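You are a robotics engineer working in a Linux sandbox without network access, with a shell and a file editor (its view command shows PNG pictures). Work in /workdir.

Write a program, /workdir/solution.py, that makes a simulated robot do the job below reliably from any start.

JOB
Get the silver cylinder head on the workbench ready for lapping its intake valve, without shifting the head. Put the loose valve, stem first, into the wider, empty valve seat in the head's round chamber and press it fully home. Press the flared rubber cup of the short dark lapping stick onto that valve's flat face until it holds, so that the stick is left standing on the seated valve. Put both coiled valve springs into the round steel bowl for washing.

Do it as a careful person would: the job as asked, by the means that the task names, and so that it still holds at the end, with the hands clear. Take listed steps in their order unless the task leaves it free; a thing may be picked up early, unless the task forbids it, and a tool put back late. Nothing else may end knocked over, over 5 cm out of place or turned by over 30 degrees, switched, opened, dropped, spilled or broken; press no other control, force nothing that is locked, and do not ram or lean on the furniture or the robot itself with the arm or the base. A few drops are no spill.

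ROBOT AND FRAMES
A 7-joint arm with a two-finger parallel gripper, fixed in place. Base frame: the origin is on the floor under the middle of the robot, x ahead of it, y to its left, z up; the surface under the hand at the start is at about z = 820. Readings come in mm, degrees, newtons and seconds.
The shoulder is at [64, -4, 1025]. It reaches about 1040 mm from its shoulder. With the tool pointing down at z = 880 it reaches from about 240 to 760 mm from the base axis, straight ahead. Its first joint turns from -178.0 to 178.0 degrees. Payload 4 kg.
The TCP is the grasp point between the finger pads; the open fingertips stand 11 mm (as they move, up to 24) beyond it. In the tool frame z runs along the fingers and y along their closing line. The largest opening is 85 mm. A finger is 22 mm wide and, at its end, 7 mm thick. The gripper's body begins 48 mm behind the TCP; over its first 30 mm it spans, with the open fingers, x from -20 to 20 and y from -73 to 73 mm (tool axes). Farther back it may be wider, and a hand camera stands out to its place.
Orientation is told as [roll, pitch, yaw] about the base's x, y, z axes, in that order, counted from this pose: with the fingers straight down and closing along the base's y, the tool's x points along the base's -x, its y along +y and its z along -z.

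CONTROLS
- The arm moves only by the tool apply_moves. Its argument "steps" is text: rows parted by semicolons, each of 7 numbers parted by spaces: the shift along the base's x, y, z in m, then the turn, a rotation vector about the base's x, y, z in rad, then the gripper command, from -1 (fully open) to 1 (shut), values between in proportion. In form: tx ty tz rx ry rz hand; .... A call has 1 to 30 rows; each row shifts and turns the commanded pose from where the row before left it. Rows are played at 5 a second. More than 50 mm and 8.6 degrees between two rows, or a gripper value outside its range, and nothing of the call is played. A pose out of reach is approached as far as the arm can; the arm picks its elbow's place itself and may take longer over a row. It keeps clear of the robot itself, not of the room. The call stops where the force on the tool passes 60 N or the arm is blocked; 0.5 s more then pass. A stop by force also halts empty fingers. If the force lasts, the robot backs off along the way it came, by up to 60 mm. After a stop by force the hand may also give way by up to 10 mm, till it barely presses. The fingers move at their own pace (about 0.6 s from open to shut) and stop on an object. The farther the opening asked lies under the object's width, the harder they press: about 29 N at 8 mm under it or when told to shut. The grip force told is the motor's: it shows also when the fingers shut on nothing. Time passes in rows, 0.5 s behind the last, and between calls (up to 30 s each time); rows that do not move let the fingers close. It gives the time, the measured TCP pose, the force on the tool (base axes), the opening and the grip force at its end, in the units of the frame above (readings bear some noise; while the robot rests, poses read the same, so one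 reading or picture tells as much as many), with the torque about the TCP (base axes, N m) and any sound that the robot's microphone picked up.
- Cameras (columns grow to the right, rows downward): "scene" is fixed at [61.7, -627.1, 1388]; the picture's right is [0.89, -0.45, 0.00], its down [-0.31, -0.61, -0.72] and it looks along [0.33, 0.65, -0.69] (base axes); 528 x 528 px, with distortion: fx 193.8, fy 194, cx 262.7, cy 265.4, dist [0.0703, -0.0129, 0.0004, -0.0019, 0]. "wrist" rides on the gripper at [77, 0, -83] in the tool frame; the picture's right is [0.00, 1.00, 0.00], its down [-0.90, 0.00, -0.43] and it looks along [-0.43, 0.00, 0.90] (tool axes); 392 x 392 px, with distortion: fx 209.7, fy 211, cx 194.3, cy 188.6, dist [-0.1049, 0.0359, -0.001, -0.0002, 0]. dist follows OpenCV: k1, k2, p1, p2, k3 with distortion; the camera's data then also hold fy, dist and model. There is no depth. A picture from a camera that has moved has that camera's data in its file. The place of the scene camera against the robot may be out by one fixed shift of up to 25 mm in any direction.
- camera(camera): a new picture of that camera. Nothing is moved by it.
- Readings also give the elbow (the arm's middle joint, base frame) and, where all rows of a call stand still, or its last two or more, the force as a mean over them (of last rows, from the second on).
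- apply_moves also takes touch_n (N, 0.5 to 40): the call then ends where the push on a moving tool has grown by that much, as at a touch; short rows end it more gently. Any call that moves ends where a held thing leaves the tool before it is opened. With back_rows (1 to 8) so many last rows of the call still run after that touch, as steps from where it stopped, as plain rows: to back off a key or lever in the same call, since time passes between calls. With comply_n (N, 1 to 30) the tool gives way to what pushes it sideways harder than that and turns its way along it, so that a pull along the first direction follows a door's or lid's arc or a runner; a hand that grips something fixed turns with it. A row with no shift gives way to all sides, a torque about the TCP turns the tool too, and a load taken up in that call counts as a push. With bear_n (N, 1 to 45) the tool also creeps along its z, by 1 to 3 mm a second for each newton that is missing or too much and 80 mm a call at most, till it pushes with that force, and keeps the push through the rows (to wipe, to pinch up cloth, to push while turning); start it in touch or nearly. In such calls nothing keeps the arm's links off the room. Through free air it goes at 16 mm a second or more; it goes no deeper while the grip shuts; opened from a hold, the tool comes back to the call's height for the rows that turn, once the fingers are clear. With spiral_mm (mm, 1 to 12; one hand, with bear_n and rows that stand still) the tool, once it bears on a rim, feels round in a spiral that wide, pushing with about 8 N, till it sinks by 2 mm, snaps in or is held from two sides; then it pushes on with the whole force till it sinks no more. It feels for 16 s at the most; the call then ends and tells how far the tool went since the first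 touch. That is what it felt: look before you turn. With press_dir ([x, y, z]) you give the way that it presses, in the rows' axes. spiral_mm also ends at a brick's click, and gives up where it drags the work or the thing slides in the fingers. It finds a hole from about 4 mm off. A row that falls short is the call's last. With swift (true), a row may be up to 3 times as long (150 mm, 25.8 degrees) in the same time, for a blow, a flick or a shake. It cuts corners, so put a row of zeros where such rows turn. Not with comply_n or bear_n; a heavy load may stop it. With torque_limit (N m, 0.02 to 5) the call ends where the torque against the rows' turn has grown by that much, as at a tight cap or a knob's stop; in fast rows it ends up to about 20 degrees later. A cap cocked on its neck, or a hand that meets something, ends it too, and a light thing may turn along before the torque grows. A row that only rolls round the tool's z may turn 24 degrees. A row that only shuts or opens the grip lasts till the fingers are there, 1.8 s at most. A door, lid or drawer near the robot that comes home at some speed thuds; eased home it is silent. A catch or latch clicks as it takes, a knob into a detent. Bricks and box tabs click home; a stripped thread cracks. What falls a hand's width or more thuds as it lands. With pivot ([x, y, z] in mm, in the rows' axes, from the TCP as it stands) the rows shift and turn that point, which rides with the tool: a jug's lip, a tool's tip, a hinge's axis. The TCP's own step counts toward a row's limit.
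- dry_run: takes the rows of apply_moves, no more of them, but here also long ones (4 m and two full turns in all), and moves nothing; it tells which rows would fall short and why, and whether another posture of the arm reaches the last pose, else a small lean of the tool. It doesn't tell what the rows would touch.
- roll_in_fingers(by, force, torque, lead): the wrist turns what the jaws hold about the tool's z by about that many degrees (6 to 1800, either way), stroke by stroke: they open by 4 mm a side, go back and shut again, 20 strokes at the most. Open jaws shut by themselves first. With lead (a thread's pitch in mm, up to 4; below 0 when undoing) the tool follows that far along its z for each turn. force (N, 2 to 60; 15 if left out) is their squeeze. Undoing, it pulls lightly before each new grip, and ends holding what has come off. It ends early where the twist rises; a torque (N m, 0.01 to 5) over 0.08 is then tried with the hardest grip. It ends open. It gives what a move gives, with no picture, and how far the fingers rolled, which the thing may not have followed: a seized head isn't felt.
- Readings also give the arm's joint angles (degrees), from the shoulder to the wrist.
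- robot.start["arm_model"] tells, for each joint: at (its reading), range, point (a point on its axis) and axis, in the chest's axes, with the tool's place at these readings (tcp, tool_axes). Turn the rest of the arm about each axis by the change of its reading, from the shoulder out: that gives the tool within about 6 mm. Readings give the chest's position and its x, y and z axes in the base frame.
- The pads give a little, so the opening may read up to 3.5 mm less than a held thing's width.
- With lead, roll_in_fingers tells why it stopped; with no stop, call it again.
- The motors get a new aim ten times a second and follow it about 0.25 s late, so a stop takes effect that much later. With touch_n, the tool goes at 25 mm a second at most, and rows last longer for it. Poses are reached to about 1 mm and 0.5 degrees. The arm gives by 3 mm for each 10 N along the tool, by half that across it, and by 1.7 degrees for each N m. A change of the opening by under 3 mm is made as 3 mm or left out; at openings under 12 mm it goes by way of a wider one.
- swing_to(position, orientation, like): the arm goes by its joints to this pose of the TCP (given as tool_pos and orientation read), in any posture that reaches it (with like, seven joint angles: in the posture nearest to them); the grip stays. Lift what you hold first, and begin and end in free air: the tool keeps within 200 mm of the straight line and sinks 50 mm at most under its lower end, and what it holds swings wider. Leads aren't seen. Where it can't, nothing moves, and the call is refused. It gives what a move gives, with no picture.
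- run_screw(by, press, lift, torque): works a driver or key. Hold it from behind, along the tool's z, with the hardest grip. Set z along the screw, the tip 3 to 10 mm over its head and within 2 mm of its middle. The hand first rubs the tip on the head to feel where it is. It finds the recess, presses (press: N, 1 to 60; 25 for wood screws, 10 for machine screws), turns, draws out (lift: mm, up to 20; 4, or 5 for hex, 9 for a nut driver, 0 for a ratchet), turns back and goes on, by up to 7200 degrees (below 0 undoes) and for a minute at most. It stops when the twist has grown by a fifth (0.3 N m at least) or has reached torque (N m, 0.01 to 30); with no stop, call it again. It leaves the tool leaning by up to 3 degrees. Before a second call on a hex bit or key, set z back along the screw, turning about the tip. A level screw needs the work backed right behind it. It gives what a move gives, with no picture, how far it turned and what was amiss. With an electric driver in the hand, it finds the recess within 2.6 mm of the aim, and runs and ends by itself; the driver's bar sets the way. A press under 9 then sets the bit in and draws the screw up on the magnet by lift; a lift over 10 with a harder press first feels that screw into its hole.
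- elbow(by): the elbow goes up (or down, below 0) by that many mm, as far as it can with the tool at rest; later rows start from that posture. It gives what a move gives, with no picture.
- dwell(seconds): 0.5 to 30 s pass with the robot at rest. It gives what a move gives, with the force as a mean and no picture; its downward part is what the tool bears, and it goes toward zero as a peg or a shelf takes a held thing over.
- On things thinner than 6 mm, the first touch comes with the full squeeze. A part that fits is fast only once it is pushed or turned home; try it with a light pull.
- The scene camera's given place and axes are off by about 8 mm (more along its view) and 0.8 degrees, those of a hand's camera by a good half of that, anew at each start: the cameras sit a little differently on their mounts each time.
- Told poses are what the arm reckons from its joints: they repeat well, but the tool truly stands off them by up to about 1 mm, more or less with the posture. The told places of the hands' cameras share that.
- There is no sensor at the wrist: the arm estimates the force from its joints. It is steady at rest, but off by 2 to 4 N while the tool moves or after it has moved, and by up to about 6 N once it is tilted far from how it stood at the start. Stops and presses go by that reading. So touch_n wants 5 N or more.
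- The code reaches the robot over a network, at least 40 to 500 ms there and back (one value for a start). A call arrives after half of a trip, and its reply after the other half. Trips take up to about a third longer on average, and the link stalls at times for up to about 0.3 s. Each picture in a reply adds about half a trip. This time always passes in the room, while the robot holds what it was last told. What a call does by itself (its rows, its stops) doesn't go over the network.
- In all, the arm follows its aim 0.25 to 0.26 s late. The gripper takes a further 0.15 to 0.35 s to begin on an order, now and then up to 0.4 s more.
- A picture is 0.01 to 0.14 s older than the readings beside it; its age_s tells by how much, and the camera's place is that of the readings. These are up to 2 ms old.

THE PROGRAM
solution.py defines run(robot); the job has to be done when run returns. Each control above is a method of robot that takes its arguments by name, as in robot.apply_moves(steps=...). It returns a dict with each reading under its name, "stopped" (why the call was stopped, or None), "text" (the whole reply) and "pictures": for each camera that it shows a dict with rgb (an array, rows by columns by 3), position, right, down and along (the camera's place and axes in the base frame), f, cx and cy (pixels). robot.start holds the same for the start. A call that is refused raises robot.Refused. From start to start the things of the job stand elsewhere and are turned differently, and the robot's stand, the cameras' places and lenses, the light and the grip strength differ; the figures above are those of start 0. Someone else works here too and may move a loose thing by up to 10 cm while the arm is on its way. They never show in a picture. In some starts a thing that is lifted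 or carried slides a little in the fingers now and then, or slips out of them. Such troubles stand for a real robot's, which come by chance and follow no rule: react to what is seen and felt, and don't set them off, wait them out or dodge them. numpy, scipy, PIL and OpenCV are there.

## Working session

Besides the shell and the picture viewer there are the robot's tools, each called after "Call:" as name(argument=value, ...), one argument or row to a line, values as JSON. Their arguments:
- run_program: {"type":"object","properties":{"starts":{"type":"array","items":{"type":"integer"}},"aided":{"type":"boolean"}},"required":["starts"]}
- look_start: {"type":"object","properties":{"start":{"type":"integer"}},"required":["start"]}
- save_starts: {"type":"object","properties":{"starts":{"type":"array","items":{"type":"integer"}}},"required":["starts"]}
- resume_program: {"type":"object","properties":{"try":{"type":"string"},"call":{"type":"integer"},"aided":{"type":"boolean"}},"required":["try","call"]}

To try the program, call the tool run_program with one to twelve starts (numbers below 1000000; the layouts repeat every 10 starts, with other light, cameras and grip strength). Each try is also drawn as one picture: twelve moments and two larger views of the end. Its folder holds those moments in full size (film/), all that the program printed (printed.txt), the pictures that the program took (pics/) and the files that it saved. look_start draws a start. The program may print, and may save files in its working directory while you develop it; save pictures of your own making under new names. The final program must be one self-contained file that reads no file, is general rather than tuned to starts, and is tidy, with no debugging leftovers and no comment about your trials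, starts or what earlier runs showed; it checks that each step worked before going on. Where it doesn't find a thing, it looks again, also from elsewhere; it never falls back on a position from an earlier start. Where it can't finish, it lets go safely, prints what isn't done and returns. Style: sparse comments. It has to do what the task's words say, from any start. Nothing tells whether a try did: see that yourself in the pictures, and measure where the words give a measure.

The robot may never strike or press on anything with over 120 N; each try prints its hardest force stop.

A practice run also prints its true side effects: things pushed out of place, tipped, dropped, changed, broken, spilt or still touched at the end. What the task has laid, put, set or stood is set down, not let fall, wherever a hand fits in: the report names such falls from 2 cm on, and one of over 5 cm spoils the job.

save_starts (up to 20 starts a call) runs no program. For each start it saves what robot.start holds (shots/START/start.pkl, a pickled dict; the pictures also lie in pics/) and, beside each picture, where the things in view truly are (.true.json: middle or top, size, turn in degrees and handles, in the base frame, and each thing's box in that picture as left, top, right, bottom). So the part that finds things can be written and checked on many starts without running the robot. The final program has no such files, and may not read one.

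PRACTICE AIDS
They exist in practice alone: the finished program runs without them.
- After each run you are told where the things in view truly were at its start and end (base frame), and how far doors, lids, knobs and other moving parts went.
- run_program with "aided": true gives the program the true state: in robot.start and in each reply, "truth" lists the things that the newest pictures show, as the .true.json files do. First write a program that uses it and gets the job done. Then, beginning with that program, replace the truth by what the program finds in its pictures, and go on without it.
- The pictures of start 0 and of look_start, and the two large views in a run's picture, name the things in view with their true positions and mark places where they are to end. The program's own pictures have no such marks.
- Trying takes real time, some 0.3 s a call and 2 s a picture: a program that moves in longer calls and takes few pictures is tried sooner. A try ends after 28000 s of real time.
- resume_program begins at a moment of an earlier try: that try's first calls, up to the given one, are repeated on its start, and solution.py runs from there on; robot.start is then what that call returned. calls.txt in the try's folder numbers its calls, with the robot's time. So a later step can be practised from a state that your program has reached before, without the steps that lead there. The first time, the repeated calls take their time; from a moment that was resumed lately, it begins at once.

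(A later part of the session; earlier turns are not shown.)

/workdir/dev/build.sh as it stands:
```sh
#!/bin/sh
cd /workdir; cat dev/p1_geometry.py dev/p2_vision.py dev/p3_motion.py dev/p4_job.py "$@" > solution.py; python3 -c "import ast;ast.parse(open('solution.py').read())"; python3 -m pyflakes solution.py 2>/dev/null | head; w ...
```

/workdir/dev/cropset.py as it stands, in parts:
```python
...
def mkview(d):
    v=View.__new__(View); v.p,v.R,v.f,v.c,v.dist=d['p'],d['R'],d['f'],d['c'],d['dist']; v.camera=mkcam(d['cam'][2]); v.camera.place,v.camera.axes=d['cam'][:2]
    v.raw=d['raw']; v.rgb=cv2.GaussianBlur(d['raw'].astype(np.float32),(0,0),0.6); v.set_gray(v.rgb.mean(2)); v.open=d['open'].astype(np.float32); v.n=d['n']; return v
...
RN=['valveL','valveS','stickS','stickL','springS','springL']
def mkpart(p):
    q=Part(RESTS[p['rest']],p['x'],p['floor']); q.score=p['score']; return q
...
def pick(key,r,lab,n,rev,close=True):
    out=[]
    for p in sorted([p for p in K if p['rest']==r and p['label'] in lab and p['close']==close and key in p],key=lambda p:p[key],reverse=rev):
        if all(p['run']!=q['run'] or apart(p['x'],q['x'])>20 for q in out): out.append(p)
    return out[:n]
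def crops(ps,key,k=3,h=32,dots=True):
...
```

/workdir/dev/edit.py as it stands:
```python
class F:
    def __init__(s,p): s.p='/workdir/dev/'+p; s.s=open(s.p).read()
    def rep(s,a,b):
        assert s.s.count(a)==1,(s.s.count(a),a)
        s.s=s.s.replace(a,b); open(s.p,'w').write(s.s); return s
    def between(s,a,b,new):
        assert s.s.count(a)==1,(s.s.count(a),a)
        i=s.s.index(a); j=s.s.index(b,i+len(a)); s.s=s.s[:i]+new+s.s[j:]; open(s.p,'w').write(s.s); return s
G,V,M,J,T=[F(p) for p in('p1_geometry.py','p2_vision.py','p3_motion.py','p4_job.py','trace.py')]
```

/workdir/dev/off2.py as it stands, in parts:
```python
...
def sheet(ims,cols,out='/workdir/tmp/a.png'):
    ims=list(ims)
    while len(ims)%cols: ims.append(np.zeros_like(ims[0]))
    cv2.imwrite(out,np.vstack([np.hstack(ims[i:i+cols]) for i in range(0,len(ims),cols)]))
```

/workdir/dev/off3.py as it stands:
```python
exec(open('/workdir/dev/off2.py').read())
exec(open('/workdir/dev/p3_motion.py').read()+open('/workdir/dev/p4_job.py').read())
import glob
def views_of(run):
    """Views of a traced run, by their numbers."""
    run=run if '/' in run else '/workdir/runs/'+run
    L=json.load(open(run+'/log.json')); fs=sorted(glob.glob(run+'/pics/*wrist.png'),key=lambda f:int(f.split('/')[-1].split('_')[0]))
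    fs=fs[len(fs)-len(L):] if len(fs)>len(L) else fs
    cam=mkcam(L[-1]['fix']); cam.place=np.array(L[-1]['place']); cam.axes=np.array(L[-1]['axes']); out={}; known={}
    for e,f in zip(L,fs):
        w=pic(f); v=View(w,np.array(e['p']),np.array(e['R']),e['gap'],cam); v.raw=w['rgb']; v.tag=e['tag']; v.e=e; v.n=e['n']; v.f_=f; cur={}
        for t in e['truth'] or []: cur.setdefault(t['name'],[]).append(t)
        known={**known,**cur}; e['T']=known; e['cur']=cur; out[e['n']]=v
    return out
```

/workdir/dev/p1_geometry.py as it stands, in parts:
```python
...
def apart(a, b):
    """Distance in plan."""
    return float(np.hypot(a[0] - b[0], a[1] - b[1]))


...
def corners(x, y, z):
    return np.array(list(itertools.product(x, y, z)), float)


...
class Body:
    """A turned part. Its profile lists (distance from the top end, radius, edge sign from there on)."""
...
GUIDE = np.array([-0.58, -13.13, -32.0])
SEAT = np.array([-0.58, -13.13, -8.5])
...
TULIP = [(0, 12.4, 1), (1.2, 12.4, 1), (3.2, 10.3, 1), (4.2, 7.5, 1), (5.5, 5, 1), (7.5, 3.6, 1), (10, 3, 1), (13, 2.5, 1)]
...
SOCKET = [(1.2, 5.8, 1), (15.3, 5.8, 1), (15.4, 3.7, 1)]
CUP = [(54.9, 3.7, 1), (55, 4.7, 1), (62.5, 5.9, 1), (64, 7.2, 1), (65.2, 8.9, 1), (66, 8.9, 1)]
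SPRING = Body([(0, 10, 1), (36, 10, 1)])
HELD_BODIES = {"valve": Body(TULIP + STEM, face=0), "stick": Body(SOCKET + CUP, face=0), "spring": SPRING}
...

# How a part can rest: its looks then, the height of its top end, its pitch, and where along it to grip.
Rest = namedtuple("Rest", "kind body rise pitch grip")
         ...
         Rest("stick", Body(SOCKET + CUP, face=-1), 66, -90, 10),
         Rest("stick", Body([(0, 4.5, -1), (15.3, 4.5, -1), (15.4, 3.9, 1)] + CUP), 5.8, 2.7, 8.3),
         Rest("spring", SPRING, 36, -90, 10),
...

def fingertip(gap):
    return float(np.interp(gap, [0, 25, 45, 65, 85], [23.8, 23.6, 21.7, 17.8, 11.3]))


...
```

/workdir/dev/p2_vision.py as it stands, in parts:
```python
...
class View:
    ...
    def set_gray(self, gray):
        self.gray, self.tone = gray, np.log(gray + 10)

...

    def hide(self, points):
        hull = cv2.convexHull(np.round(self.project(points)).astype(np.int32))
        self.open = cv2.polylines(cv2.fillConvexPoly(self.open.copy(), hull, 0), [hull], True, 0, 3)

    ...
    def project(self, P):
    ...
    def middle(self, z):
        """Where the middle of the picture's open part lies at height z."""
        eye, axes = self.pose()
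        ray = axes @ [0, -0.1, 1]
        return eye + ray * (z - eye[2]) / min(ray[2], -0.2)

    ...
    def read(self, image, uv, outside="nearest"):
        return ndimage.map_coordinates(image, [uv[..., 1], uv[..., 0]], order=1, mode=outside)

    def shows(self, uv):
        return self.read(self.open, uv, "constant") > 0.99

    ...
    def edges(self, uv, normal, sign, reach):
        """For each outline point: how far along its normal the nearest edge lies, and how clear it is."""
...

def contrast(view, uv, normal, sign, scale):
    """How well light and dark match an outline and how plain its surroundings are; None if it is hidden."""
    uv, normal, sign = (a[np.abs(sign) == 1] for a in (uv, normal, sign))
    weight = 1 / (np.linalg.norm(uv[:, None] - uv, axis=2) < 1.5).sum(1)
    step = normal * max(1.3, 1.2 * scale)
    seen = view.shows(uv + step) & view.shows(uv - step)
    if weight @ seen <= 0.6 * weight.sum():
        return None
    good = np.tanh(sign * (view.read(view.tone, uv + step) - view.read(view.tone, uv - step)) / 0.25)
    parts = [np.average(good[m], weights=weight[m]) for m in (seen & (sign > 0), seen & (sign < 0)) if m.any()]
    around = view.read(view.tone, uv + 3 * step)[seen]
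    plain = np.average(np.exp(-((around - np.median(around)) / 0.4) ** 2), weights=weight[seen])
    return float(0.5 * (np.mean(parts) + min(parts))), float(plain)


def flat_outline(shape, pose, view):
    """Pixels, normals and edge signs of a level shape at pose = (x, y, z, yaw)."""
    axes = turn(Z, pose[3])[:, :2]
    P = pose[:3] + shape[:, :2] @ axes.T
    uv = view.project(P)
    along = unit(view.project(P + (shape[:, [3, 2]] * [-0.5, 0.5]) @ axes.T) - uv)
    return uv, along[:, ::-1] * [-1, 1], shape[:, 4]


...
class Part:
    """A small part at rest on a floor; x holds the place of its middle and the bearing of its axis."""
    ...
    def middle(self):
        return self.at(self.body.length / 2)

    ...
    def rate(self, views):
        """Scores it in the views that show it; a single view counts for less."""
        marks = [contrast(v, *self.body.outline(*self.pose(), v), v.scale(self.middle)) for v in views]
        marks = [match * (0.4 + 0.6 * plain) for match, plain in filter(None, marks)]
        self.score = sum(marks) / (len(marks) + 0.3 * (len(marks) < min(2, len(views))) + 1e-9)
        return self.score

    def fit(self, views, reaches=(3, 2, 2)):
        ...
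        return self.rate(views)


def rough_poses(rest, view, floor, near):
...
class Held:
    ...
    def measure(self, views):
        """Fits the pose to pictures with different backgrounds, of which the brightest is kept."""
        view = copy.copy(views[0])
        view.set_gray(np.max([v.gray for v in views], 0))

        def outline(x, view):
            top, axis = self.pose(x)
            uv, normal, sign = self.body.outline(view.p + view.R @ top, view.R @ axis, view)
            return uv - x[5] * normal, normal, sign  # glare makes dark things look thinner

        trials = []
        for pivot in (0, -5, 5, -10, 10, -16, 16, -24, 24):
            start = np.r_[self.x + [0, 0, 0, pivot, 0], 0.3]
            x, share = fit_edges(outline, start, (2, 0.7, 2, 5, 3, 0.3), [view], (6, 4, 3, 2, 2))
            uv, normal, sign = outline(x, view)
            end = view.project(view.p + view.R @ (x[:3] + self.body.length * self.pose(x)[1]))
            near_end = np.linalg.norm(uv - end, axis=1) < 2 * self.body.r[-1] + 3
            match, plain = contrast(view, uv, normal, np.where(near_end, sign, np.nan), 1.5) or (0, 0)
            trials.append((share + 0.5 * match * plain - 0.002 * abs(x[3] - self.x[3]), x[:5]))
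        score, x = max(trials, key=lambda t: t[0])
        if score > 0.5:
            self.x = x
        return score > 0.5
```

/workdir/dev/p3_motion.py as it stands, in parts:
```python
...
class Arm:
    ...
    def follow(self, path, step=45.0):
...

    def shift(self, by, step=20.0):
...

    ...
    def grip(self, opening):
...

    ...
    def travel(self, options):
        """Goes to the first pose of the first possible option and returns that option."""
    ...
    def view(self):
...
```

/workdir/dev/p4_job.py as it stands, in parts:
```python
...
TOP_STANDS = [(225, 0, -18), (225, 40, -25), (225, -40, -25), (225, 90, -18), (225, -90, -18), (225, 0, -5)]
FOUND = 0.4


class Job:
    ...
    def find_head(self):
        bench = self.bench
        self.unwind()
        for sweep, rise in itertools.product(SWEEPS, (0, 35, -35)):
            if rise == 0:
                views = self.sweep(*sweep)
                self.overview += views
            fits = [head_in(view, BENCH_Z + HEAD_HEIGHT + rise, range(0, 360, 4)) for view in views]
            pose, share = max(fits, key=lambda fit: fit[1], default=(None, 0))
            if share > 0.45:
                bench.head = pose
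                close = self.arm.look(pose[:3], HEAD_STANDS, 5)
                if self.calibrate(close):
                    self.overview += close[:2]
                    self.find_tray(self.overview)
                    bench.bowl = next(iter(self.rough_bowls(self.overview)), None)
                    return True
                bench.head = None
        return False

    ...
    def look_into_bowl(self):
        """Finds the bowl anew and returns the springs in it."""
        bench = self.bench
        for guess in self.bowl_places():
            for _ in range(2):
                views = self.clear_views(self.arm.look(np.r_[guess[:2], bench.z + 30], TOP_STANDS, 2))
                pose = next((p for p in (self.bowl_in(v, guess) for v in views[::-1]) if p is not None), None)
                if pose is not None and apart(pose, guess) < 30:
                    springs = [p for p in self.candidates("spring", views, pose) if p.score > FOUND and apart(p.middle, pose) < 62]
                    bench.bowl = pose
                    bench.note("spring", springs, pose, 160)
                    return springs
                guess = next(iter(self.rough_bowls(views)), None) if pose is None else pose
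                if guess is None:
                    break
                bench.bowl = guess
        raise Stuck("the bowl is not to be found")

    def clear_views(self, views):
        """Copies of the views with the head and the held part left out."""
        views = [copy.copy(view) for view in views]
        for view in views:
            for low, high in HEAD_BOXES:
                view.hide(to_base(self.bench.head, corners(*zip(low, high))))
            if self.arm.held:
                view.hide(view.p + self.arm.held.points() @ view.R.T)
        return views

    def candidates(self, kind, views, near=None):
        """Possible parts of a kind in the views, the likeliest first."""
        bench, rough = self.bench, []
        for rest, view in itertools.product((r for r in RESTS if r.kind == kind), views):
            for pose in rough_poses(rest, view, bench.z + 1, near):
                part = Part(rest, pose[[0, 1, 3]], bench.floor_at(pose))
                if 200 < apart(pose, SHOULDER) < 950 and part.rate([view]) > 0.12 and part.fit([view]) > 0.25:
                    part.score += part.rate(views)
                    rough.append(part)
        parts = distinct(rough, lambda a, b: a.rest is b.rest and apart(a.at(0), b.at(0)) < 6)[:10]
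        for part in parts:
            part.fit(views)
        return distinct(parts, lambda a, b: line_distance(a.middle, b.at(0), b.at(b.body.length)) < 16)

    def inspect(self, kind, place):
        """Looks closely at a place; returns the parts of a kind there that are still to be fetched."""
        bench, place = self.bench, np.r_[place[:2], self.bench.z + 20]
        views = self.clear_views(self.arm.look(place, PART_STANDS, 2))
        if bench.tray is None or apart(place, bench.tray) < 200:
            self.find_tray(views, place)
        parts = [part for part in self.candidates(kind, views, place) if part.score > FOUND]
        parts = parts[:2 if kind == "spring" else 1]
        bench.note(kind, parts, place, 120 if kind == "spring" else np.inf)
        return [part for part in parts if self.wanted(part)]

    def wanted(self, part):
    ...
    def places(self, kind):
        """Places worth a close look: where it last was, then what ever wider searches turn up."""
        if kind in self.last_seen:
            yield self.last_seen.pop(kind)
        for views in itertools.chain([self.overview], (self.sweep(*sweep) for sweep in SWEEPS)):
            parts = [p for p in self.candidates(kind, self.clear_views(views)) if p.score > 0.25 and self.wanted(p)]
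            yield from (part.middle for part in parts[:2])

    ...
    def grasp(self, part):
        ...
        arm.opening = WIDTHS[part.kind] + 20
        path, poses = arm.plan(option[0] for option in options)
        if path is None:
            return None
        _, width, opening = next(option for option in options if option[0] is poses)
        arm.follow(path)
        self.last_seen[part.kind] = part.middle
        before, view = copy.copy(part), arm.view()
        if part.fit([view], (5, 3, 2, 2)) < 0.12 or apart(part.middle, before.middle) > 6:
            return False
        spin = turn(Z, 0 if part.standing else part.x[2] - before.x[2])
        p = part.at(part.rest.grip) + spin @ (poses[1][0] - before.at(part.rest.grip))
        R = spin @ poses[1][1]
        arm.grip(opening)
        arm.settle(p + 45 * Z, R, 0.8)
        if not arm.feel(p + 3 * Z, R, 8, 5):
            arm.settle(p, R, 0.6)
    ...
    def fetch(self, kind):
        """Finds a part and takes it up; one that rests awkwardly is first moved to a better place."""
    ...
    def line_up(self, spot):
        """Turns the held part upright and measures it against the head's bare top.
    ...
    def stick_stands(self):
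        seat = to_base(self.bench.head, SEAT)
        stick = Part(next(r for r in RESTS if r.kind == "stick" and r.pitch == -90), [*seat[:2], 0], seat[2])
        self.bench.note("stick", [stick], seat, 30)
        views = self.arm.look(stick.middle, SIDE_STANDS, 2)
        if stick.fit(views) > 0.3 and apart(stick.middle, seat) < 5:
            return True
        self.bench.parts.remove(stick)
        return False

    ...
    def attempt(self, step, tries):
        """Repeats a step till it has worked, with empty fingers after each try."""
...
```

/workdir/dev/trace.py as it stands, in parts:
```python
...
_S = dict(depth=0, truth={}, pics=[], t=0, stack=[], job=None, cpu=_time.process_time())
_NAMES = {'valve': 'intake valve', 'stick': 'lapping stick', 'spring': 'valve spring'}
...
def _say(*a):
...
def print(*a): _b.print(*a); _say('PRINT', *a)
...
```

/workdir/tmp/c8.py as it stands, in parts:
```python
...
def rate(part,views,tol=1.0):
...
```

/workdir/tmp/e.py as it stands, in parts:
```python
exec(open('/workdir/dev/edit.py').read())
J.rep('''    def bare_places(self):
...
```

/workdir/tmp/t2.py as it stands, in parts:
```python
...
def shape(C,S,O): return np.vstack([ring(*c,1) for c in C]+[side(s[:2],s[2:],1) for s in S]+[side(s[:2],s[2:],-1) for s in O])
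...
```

View /workdir/tmp/a.png

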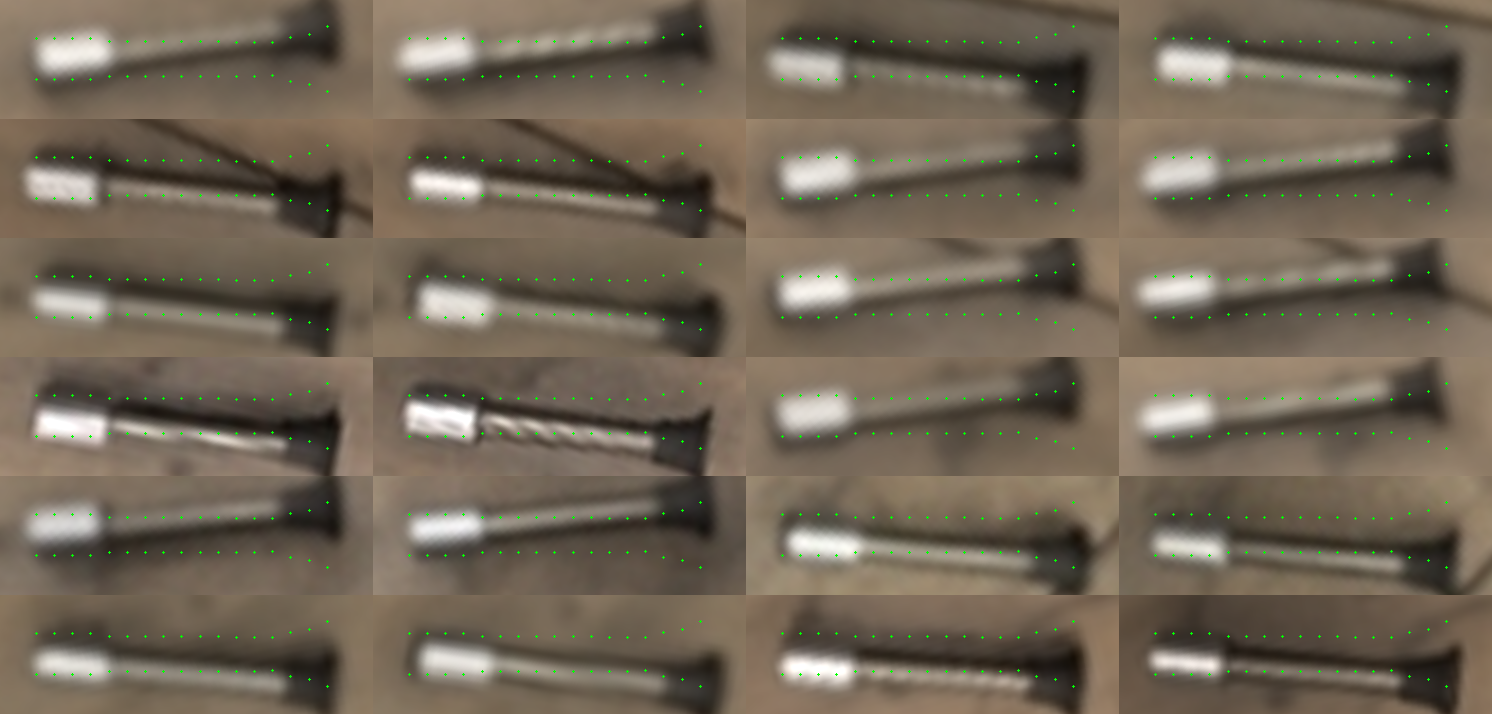

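```bash
cd /workdir; cat > tmp/c10.py <<'EOF'
exec(open('/workdir/tmp/c8.py').read().split('def test')[0])
def search(rest,p):
    vs=[mkview(d) for d in p['views']]; best=None
    mid=np.r_[p['x'][:2],p['floor']]
    for v in vs:
        for pose in rough_poses(rest,v,p['floor'],mid)[:8]:
            if apart(pose,mid)<15:
                q=Part(rest,pose[[0,1,3]],p['floor']); q.fit([v]); q.fit(vs); a=rate(q,vs); a=[*a,(a[0]+a[1])/2]
                if best is None or a[3]>best[3]: best=a
    return best or [0,0,0,0]
def test(r,rest):
    res={}
    for lab in ('T','F','V'):
        ps=pick('score',0,'T',8,True) if lab=='V' else pick('score',r,lab,30 if lab=='T' else 14,True)
        res[lab]=np.array([search(rest,p) for p in ps])
    T,F=res['T'],res['F']
    print('  T',np.percentile(T[:,3],[0,10,50]),'match',np.percentile(T[:,0],[3,50]),'share',np.percentile(T[:,1],[3,50]),'off',np.percentile(T[:,2],[10,50,90]),'F',np.percentile(F[:,3],[50,90,100]),'valve',res['V'][:,3].max(),flush=True)
import sys
for name,prof in list(dict(
    a=[(1.2, 3.5, -1), (15.3, 3.5, -1), (15.4, 1.8, -1),(54.8,1.8,1)] + CUP[1:],
    b=[(1.2, 3.8, -1), (15.3, 3.8, -1), (15.4, 2.3, -1),(54.8,2.3,1)] + CUP[1:],
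    c=[(1.2, 3.5, -1), (15.3, 3.5, -1), (15.4, 2, -1),(52,2,1),(52.1,4.7,1)] + CUP[2:],
    d=[(1.2, 3.5, -1), (15.3, 3.5, -1), (15.4, 2, 0),(54.8,2,1)] + CUP[1:]).items())[int(sys.argv[1])::2]:
    print(name); test(3,Rest("stick", Body(prof), 5.8, 2.7, 8.3))
EOF
(python3 tmp/c10.py 0 > tmp/o0.txt & python3 tmp/c10.py 1 > tmp/o1.txt; wait); cat tmp/o0.txt tmp/o1.txt
```

```text
dict_keys(['rest', 'x', 'floor', 'score', 'label', 'run', 'close', 'views', 'nv', 'gid'])
a
  T [0.4  0.61 0.71] match [0.56 0.72] share [0.45 0.67] off [-0.36 -0.11  0.02] F [0.27 0.3  0.34] valve 0.5874491162800051
c
  T [0.44 0.61 0.69] match [0.58 0.72] share [0.44 0.65] off [-0.49 -0.23 -0.08] F [0.27 0.3  0.31] valve 0.5936165703937406
dict_keys(['rest', 'x', 'floor', 'score', 'label', 'run', 'close', 'views', 'nv', 'gid'])
b
  T [0.41 0.59 0.69] match [0.58 0.73] share [0.44 0.63] off [-0.61 -0.37 -0.21] F [0.21 0.31 0.33] valve 0.5719479697153131
d
  T [0.59 0.72 0.76] match [0.75 0.82] share [0.57 0.68] off [-0.51 -0.23 -0.08] F [0.29 0.35 0.36] valve 0.5492771829736982
```

```bash
cd /workdir; cat > tmp/e1.py <<'EOF'
exec(open('/workdir/dev/edit.py').read())
G.rep('''Rest("stick", Body([(0, 4.5, -1), (15.3, 4.5, -1), (15.4, 3.9, 1)] + CUP), 5.8, 2.7, 8.3),''',
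      '''Rest("stick", Body([(1.2, 3.4, -1), (15.3, 3.4, -1), (15.4, 1.9, 0), (54.9, 1.9, 1)] + CUP[1:]), 5.8, 2.7, 8.3),''')
G.rep('SPRING = Body([(0, 10, 1), (36, 10, 1)])','SPRING = Body([(0, 9.7, 1), (36, 9.7, 1)])')
V.between('def contrast(','def flat_outline','''def contrast(view, uv, normal, sign, scale):
    """How well light and dark match an outline, how plain it is around and how sharp; None if it is hidden."""
    uv, normal, sign = (a[np.abs(sign) == 1] for a in (uv, normal, sign))
    weight = 1 / (np.linalg.norm(uv[:, None] - uv, axis=2) < 1.5).sum(1)
    step = normal * max(1.3, 1.2 * scale)
    seen = view.shows(uv + step) & view.shows(uv - step)
    if weight @ seen <= 0.6 * weight.sum():
        return None
    uv, normal, sign, weight, step = (a[seen] for a in (uv, normal, sign, weight, step))
    good = np.tanh(sign * (view.read(view.tone, uv + step) - view.read(view.tone, uv - step)) / 0.25)
    parts = [np.average(good[sign == k], weights=weight[sign == k]) for k in np.unique(sign)]
    around = view.read(view.tone, uv + 3 * step)
    offset, clear = view.edges(uv, normal, sign, 2)
    plain = np.average(np.exp(-((around - np.median(around)) / 0.4) ** 2), weights=weight)
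    return 0.5 * (np.mean(parts) + min(parts)), plain, np.average(clear * np.exp(-offset ** 2), weights=weight)


''')
V.rep("marks = [match * (0.4 + 0.6 * plain) for match, plain in filter(None, marks)]","marks = [match * (0.2 + 0.3 * plain) + 0.5 * sharp for match, plain, sharp in filter(None, marks)]")
V.rep("match, plain = contrast(view, uv, normal, np.where(near_end, sign, np.nan), 1.5) or (0, 0)","match, plain, _ = contrast(view, uv, normal, np.where(near_end, sign, np.nan), 1.5) or (0, 0, 0)")
EOF
python3 tmp/e1.py; cat > tmp/c11.py <<'EOF'
exec(open('/workdir/dev/cropset.py').read())
for p in K:
    if p['rest']!=3: p['s']=mkpart(p).rate([mkview(d) for d in p['views']])
for close in (True,False):
  for r in (0,1,2,4,5):
    print(close,RN[r],*[(lab,np.percentile([p['s'] for p in K if p['rest']==r and p['close']==close and p['label']==lab] or [0],qs)) for lab,qs in (('T',[0,3,10,50]),('F',[90,100]),('other',[50,90,100]))])
sheet(crops(pick('s',4,'T',5,False)+pick('s',4,('F',),3,True)+pick('s',5,('F',),4,True)+pick('s',0,('F',),4,True),'s',dots=True),8)
EOF
python3 tmp/c11.py; cat dev/cands.py
```

```text
True valveL ('T', array([0.44, 0.46, 0.53, 0.66])) ('F', array([0.38, 0.42])) ('other', array([0.42, 0.48, 0.55]))
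True valveS ('T', array([0.46, 0.49, 0.56, 0.72])) ('F', array([0.32, 0.39])) ('other', array([0.32, 0.41, 0.47]))
True stickS ('T', array([0.56, 0.66, 0.69, 0.75])) ('F', array([0.24, 0.27])) ('other', array([0.26, 0.31, 0.38]))
True springS ('T', array([0.33, 0.55, 0.62, 0.88])) ('F', array([0.42, 0.54])) ('other', array([0.37, 0.42, 0.47]))
True springL ('T', array([0.72, 0.72, 0.72, 0.81])) ('F', array([0.43, 0.54])) ('other', array([0.35, 0.43, 0.55]))
False valveL ('T', array([0.5 , 0.57, 0.6 , 0.73])) ('F', array([0.56, 0.6 ])) ('other', array([0.38, 0.45, 0.46]))
False valveS ('T', array([0.22, 0.29, 0.44, 0.7 ])) ('F', array([0.42, 0.59])) ('other', array([0.32, 0.45, 0.59]))
False stickS ('T', array([0.63, 0.67, 0.71, 0.8 ])) ('F', array([0.29, 0.33])) ('other', array([0.41, 0.45, 0.45]))
False springS ('T', array([0.63, 0.74, 0.8 , 0.89])) ('F', array([0.52, 0.56])) ('other', array([0.41, 0.48, 0.5 ]))
False springL ('T', array([0.85, 0.85, 0.86, 0.91])) ('F', array([0.53, 0.57])) ('other', array([0.46, 0.48, 0.49]))
exec(open('/workdir/dev/groups.py').read())
from multiprocessing import Pool
def label(part,views):
    for t in truths(views,part.kind):
        c=np.array(t['centre']); standing=t['tilt']<20 or t['tilt']>160
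        if c[2]<880 and apart(part.middle,c)<(7 if len(views)<3 else 12) and standing==part.standing: return 'T'
    for k in NAMES:
        for t in truths(views,k):
            if t['centre'][2]<880 and apart(part.middle,t['centre'])<30: return 'near' if k==part.kind else 'other'
    return 'F'
def select(run,Vs,groups):
    seen=[];out={}
    for ids,near in groups.items():
        views=[Vs[i] for i in ids]
        if len(ids)<2: continue
        key=(None if near is None else tuple(np.round(near[:2]/25)),len(ids),tuple(np.round(views[0].p/40)),tuple(sorted(tuple(np.round(np.array(t['centre'])/10)) for k in NAMES for t in truths(views,k))))
        if key in seen: continue
        seen.append(key); out[ids]=near
    if run<'022' or run=='022_start50': out=dict(list(out.items())[:12])
    return out
def work(run):
    cv2.setNumThreads(1)
    job,Vs,groups=load_run(run); out=[]
    for ids,near in select(run,Vs,groups).items():
        views=job.clear_views([Vs[i] for i in ids])
        for kind in NAMES:
            parts=job.candidates(kind,views,near)
            vis=[t for t in truths(views,kind) if t['centre'][2]<880 and (near is None or apart(t['centre'],near)<130) and any(v.shows(v.project(np.array([t['centre']])))[0] for v in views)]
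            out.append(dict(run=run,ids=ids,near=near,kind=kind,vis=vis,parts=[dict(rest=RESTS.index(p.rest),x=p.x,floor=p.floor,score=p.score,label=label(p,views)) for p in parts]))
    return out
if __name__=='__main__':
    with Pool(2) as P: res=P.map(work,[r for r in TRACED if r>='021'][::-1],1)
    pickle.dump(sum(res,[]),open('/workdir/tmp/cands.pkl','wb'))
```

View /workdir/tmp/a.png

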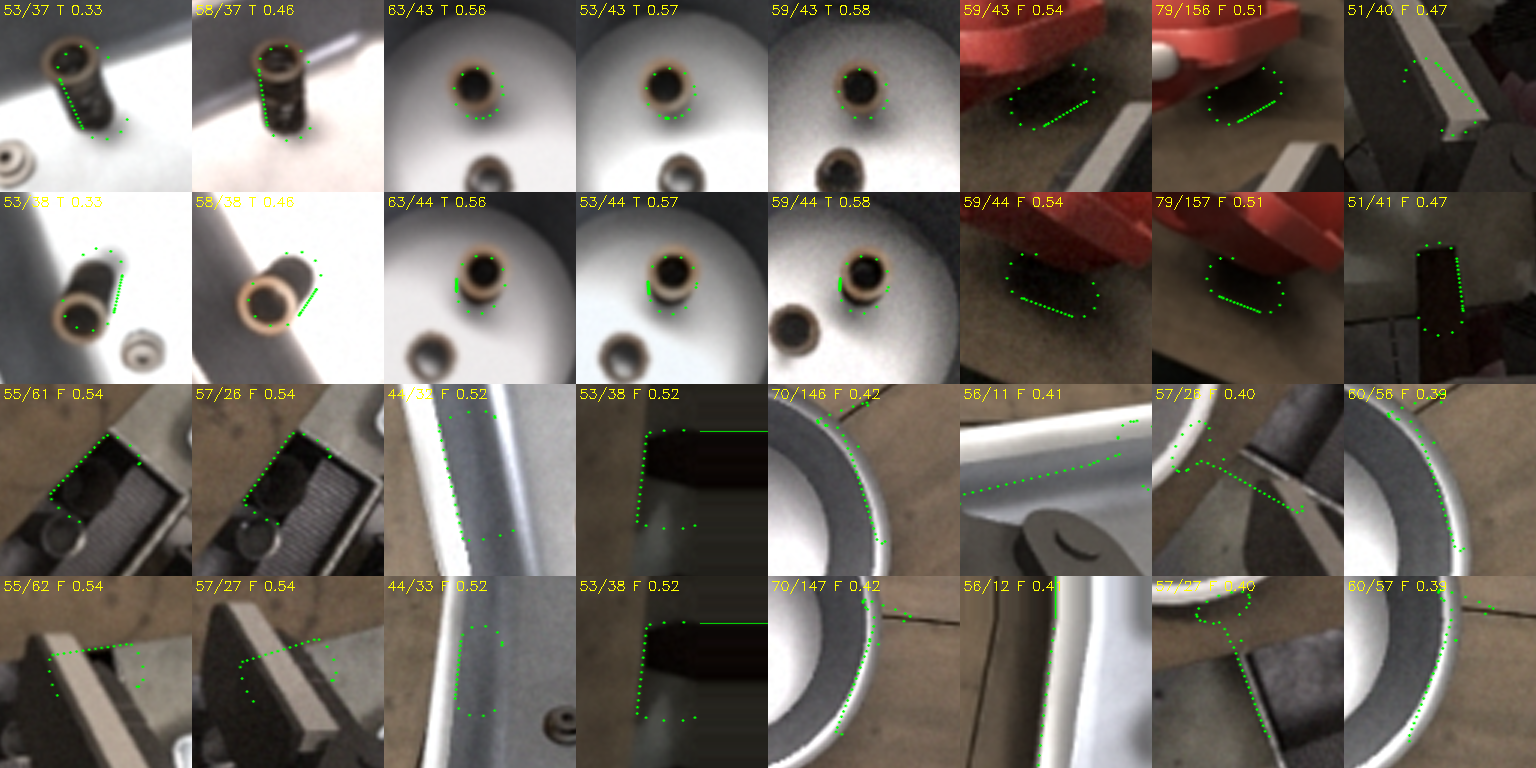

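```bash
cd /workdir; cat > tmp/c12.py <<'EOF'
exec(open('/workdir/dev/cropset.py').read())
import sys
W={'gray':[1/3]*3,'blue':[0,0,1],'gb':[0,.35,.65]}[sys.argv[1]]
def mv(d):
    v=mkview(d); v.set_gray(v.rgb@np.float32(W)); return v
for r in (0,1,2,4,5):
    o={}
    for lab,n in (('T',200),('F',30),('other',12)):
        ps=sorted([p for p in K if p['rest']==r and p['close'] and p['label']==lab],key=lambda p:-p['score'])[:n]
        o[lab]=[]
        for p in ps:
            q=mkpart(p); vs=[mv(d) for d in p['views']]; q.fit(vs); o[lab].append(q.fit(vs))
    print(sys.argv[1],RN[r],np.percentile(o['T'],[0,3,10,50]),'F',np.percentile(o['F'],[50,100]),'other',np.percentile(o['other'],[50,100]),flush=True)
EOF
(python3 tmp/c12.py gray > tmp/o0.txt & python3 tmp/c12.py blue > tmp/o1.txt; wait); cat tmp/o0.txt tmp/o1.txt
```

```text
gray valveL [0.44 0.48 0.53 0.67] F [0.36 0.4 ] other [0.47 0.56]
gray valveS [0.46 0.49 0.56 0.72] F [0.34 0.39] other [0.4  0.47]
gray stickS [0.55 0.63 0.68 0.75] F [0.22 0.27] other [0.3  0.38]
gray springS [0.5  0.54 0.62 0.88] F [0.41 0.54] other [0.42 0.48]
gray springL [0.73 0.73 0.74 0.81] F [0.42 0.54] other [0.44 0.56]
blue valveL [0.44 0.49 0.54 0.67] F [0.36 0.39] other [0.47 0.55]
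blue valveS [0.44 0.47 0.54 0.69] F [0.35 0.39] other [0.4  0.48]
blue stickS [0.62 0.67 0.73 0.78] F [0.22 0.26] other [0.3  0.38]
blue springS [0.55 0.59 0.68 0.9 ] F [0.4  0.48] other [0.42 0.47]
blue springL [0.73 0.73 0.74 0.82] F [0.42 0.54] other [0.44 0.55]
```

```bash
cd /workdir; for f in runs/0{19,20,21,22,23,24}*/trace.txt; do awk -v f=$f '/= grip 0 /{t=$1; g=$0} /left the tool/{print f, $1-t, $0}' $f; done | cut -c6-150; sed -n '/grasp <stick/,+12p' runs/024_start102/trace.txt | head -16 | cut -c1-200; grep -c . runs/024_start102/calls.txt; awk 'NR>=118 && NR<=135' runs/024_start102/calls.txt | cut -c1-150
```

```text
022_start55/trace.txt 3.6   96.5   !! [528.20, -330.00, 928.60] [0.20, 0.70, -0.40] 0.00 [stopped in row 4: the held thing left the tool; the com
022_start55/trace.txt 1.6  126.5    !! [498.50, -326.50, 892.60] [0.10, 0.30, -0.80] 0.00 [mean force: [-0.07, 0.58, -0.94], stopped in row 7: th
022_start59/trace.txt 1.6   93.7    !! [654.20, 173.80, 893.10] [1.10, 0.20, 0.60] 0.00 [stopped in row 6: the held thing left the tool; the comm
022_start63/trace.txt 3.4  225.4   !! [763.40, 333.50, 985.20] [-1.40, -1.00, 0.00] 0.00 [stopped in row 4: the held thing left the tool; the com
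023_start70/trace.txt 2.2  187.0   !! [578.40, -376.00, 894.10] [3.70, 0.30, 0.70] 0.00 [mean force: [3.16, 0.81, 1.23], stopped in row 7: the he
023_start70/trace.txt 1.8  330.5    !! [620.70, -396.60, 894.60] [1.70, -0.10, 0.70] 0.00 [mean force: [1.31, 0.62, 1.28], stopped in row 7: the 
023_start73/trace.txt 1.3  438.5    !! [756.30, 286.40, 887.10] [-1.50, -0.90, -1.10] 0.00 [stopped in row 5: the held thing left the tool; the c
023_start73/trace.txt 3.3  813.3 !! [704.80, 462.70, 938.00] [-3.00, 1.90, 0.80] 0.00 [mean force: [-2.61, 0.98, 0.35], stopped in row 5: the hel
024_start102/trace.txt 9.2  205.2   !! [553.40, 297.70, 1003.00] [0.90, -0.70, 0.40] 0.00 [mean force: [0.78, -0.86, 0.33], stopped in row 3: the
024_start113/trace.txt 2.1  105.9    !! [686.10, 207.60, 893.80] [-0.50, -2.40, -0.60] 0.00 [mean force: [-0.58, -1.99, -0.4], stopped in row 7: 
 176.1   grasp <stick/S [763.5 298.3 853.    0. ] 0.81 err[-0.5  1.3  0. ]>
 184.3    fit [V19] <stick/S [763.2 297.7 853.    0. ] 0.42 err[-0.8  0.7  0. ]>
 185.9     = grip 32.00 -> None 31.50 [761.6 296.6 937.9] R(-157,-12.2)
 190.7     = feel [760.89 296.74 890.76] R(-157,-12.0) 8 5 -> False [761.5 296.4 890. ] [0.50, -0.70, 0.30]
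 196.0     = grip 0 -> None 11.90 [761.3 296.4 888.1] R(-157,-11.8)
 198.0    = grasp -> True
 198.0  line_up [ -0.58 -13.13  -8.5 ]
 205.2   !! [553.40, 297.70, 1003.00] [0.90, -0.70, 0.40] 0.00 [mean force: [0.78, -0.86, 0.33], stopped in row 3: the held thing left the tool; the commanded pose is now the measured one]
 205.2 PRINT stand_stick: the stick slipped out of the fingers
 205.2 stand_stick
 205.2  fetch stick
 205.2   inspect stick [ 553.4  297.7 1003. ]
 214.1     = candidates stick [V22, V23] [553.4  297.7  840.02] -> [<stick/L2 [561.1 190.7 827.4 -36.2] 0.35 err[ 37.1 -81.3 -85.6]>, <stick/L2 [603.2 367.  827.4 -35.1] 0.35 err[ 79.2  95.  -85.6]>, 
 298.5   grasp <stick/L2 [166.  565.3 827.4 150.6] 0.43 err[-358.   293.3  -85.6]>
 308.5    fit [V37] <stick/L2 [165.9 565.5 827.4 149.7] -0.13 err[-358.1  293.5  -85.6]>
 308.5    = grasp -> False
504
118 196.0 s apply_moves
119 198.0 s apply_moves
120 198.1 s dry_run
121 201.2 s apply_moves
122 202.4 s apply_moves
123 202.4 s camera
124 203.7 s apply_moves
125 203.8 s camera
126 205.2 s apply_moves
127 205.3 s dry_run
128 209.5 s apply_moves
129 209.5 s camera
130 209.7 s dry_run
131 214.1 s apply_moves
132 214.2 s camera
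133 225.1 s dry_run
134 229.3 s apply_moves
135 229.4 s cameraawk: fatal: cannot open file `runs/019*/trace.txt' for reading: No such file or directory
awk: fatal: cannot open file `runs/020*/trace.txt' for reading: No such file or directory
```

```bash
cd /workdir; cat > tmp/e2.py <<'EOF'
exec(open('/workdir/dev/edit.py').read())
G.between("# How a part can rest","def fingertip",'''# How a part can rest: its looks then, the height of its top end, its pitch, where along it to grip,
# and the score that shadows and other things can reach.
Rest = namedtuple("Rest", "kind body rise pitch grip doubt")
RESTS = [Rest("valve", Body(TULIP + [(18.4, 2.5, 1), (18.5, 1.9, -1), (68, 1.8, -1)]), 12.4, -8.4, 0.7, 0.42),
         Rest("valve", Body([(0, 2.4, 0)] + [(68 - s, r, 1) for s, r, _ in TULIP[::-1]], face=-1), 68, -90, None, 0.5),
         Rest("stick", Body(SOCKET + CUP, face=-1), 66, -90, 10, 0.42),
         Rest("stick", Body([(1.2, 3.4, -1), (15.3, 3.4, -1), (15.4, 1.9, 0), (54.9, 1.9, 1)] + CUP[1:]), 5.8, 2.7, 8.3, 0.46),
         Rest("spring", SPRING, 36, -90, 10, 0.48),
         Rest("spring", SPRING, 10.3, 0, 18, 0.58)]


''')
V.rep('''    def hide(self, points):''','''    def since(self, earlier, z):
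        """A copy that shows only what has changed since an earlier picture from the same pose."""
        plane = self.middle(z) + corners((-120, 120), (-120, 120), (0,))
        warp = cv2.getPerspectiveTransform(*(view.project(plane).astype(np.float32) for view in (earlier, self)))
        before = cv2.warpPerspective(earlier.tone, warp, self.tone.shape[::-1], borderMode=cv2.BORDER_REPLICATE)
        before += np.median(self.tone - before)
        change = self.tone - np.clip(self.tone, ndimage.minimum_filter(before, 3), ndimage.maximum_filter(before, 3))
        view = copy.copy(self)
        view.open = self.open * ndimage.maximum_filter(ndimage.uniform_filter(np.abs(change), 3) > 0.08, 11)
        return view

    def hide(self, points):''')
V.rep('''        """Scores it in the views that show it; a single view counts for less."""''','''        """Scores it in the views that show it, above 0 if it is beyond doubt; a single view counts for less."""''')
V.rep("len(marks) < min(2, len(views))) + 1e-9)","len(marks) < min(2, len(views))) + 1e-9) - self.rest.doubt")
EOF
python3 tmp/e2.py
cat > dev/ondrop.py <<'EOF'


# ======== development: parts are let fall over the head on purpose, to gather pictures
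def _run(robot):
    job = Job(robot); arm = job.arm; rng = np.random.default_rng(int(robot.start['pictures']['wrist']['rgb'].astype(np.int64).sum()))
    job.attempt(job.find_head, 2)
    old = list(job.overview)
    for kind, spot in (('valve', GUIDE), ('stick', SEAT)):
        try:
            job.fetch(kind); p, R = job.line_up(spot)
            goal = np.r_[p[:2], arm.p[2]]
            t = rng.uniform(-0.5, 1)
            arm.follow([(arm.p + t * (goal - arm.p), arm.R)])
            arm.grip(arm.gap + 8); _say('LET FALL', kind, arm.p); arm.shift(60 * Z)
        except (Stuck, Dropped) as e: print('drop:', e)
        again = []; arm.opening = 85.0
        for v in old[-3:]:
            arm.travel([[(v.p + 25 * Z * 0, v.R)]]); again.append(arm.view())
        _say('AGAIN', kind, again, 'OLD', old[-3:], _S['truth'][_NAMES[kind]])
EOF
cat > tmp/e3.py <<'EOF'
exec(open('/workdir/dev/edit.py').read())
J.rep("FOUND = 0.4\n","")
J.rep("self.overview += close[:2]","self.overview += close[:1] + close[2:4]")
J.rep("if p.score > FOUND and apart(p.middle, pose) < 62]","if p.score > 0 and apart(p.middle, pose) < 62]")
J.rep('''        """Copies of the views with the head and the held part left out."""
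        views = [copy.copy(view) for view in views]
        for view in views:
''','''        """Copies of the views, in blue light, with the head and the held part left out."""
        views = [copy.copy(view) for view in views]
        for view in views:
            view.set_gray(view.rgb[..., 2])
''')
J.rep("part.rate([view]) > 0.12 and part.fit([view]) > 0.25:","part.rate([view]) > -0.3 and part.fit([view]) > -0.15:")
J.rep("if part.score > FOUND]","if part.score > 0]")
J.rep("if p.score > 0.25 and self.wanted(p)]","if p.score > -0.1 and self.wanted(p)]")
J.rep("if part.fit([view], (5, 3, 2, 2)) < 0.12 or","if part.fit([view], (5, 3, 2, 2)) < -0.25 or")
J.rep("if stick.fit(views) > 0.3 and","if stick.fit(views) > -0.15 and")
EOF
python3 tmp/e3.py; dev/build.sh dev/trace.py dev/ondrop.py
```

```text
1387 solution.py
```

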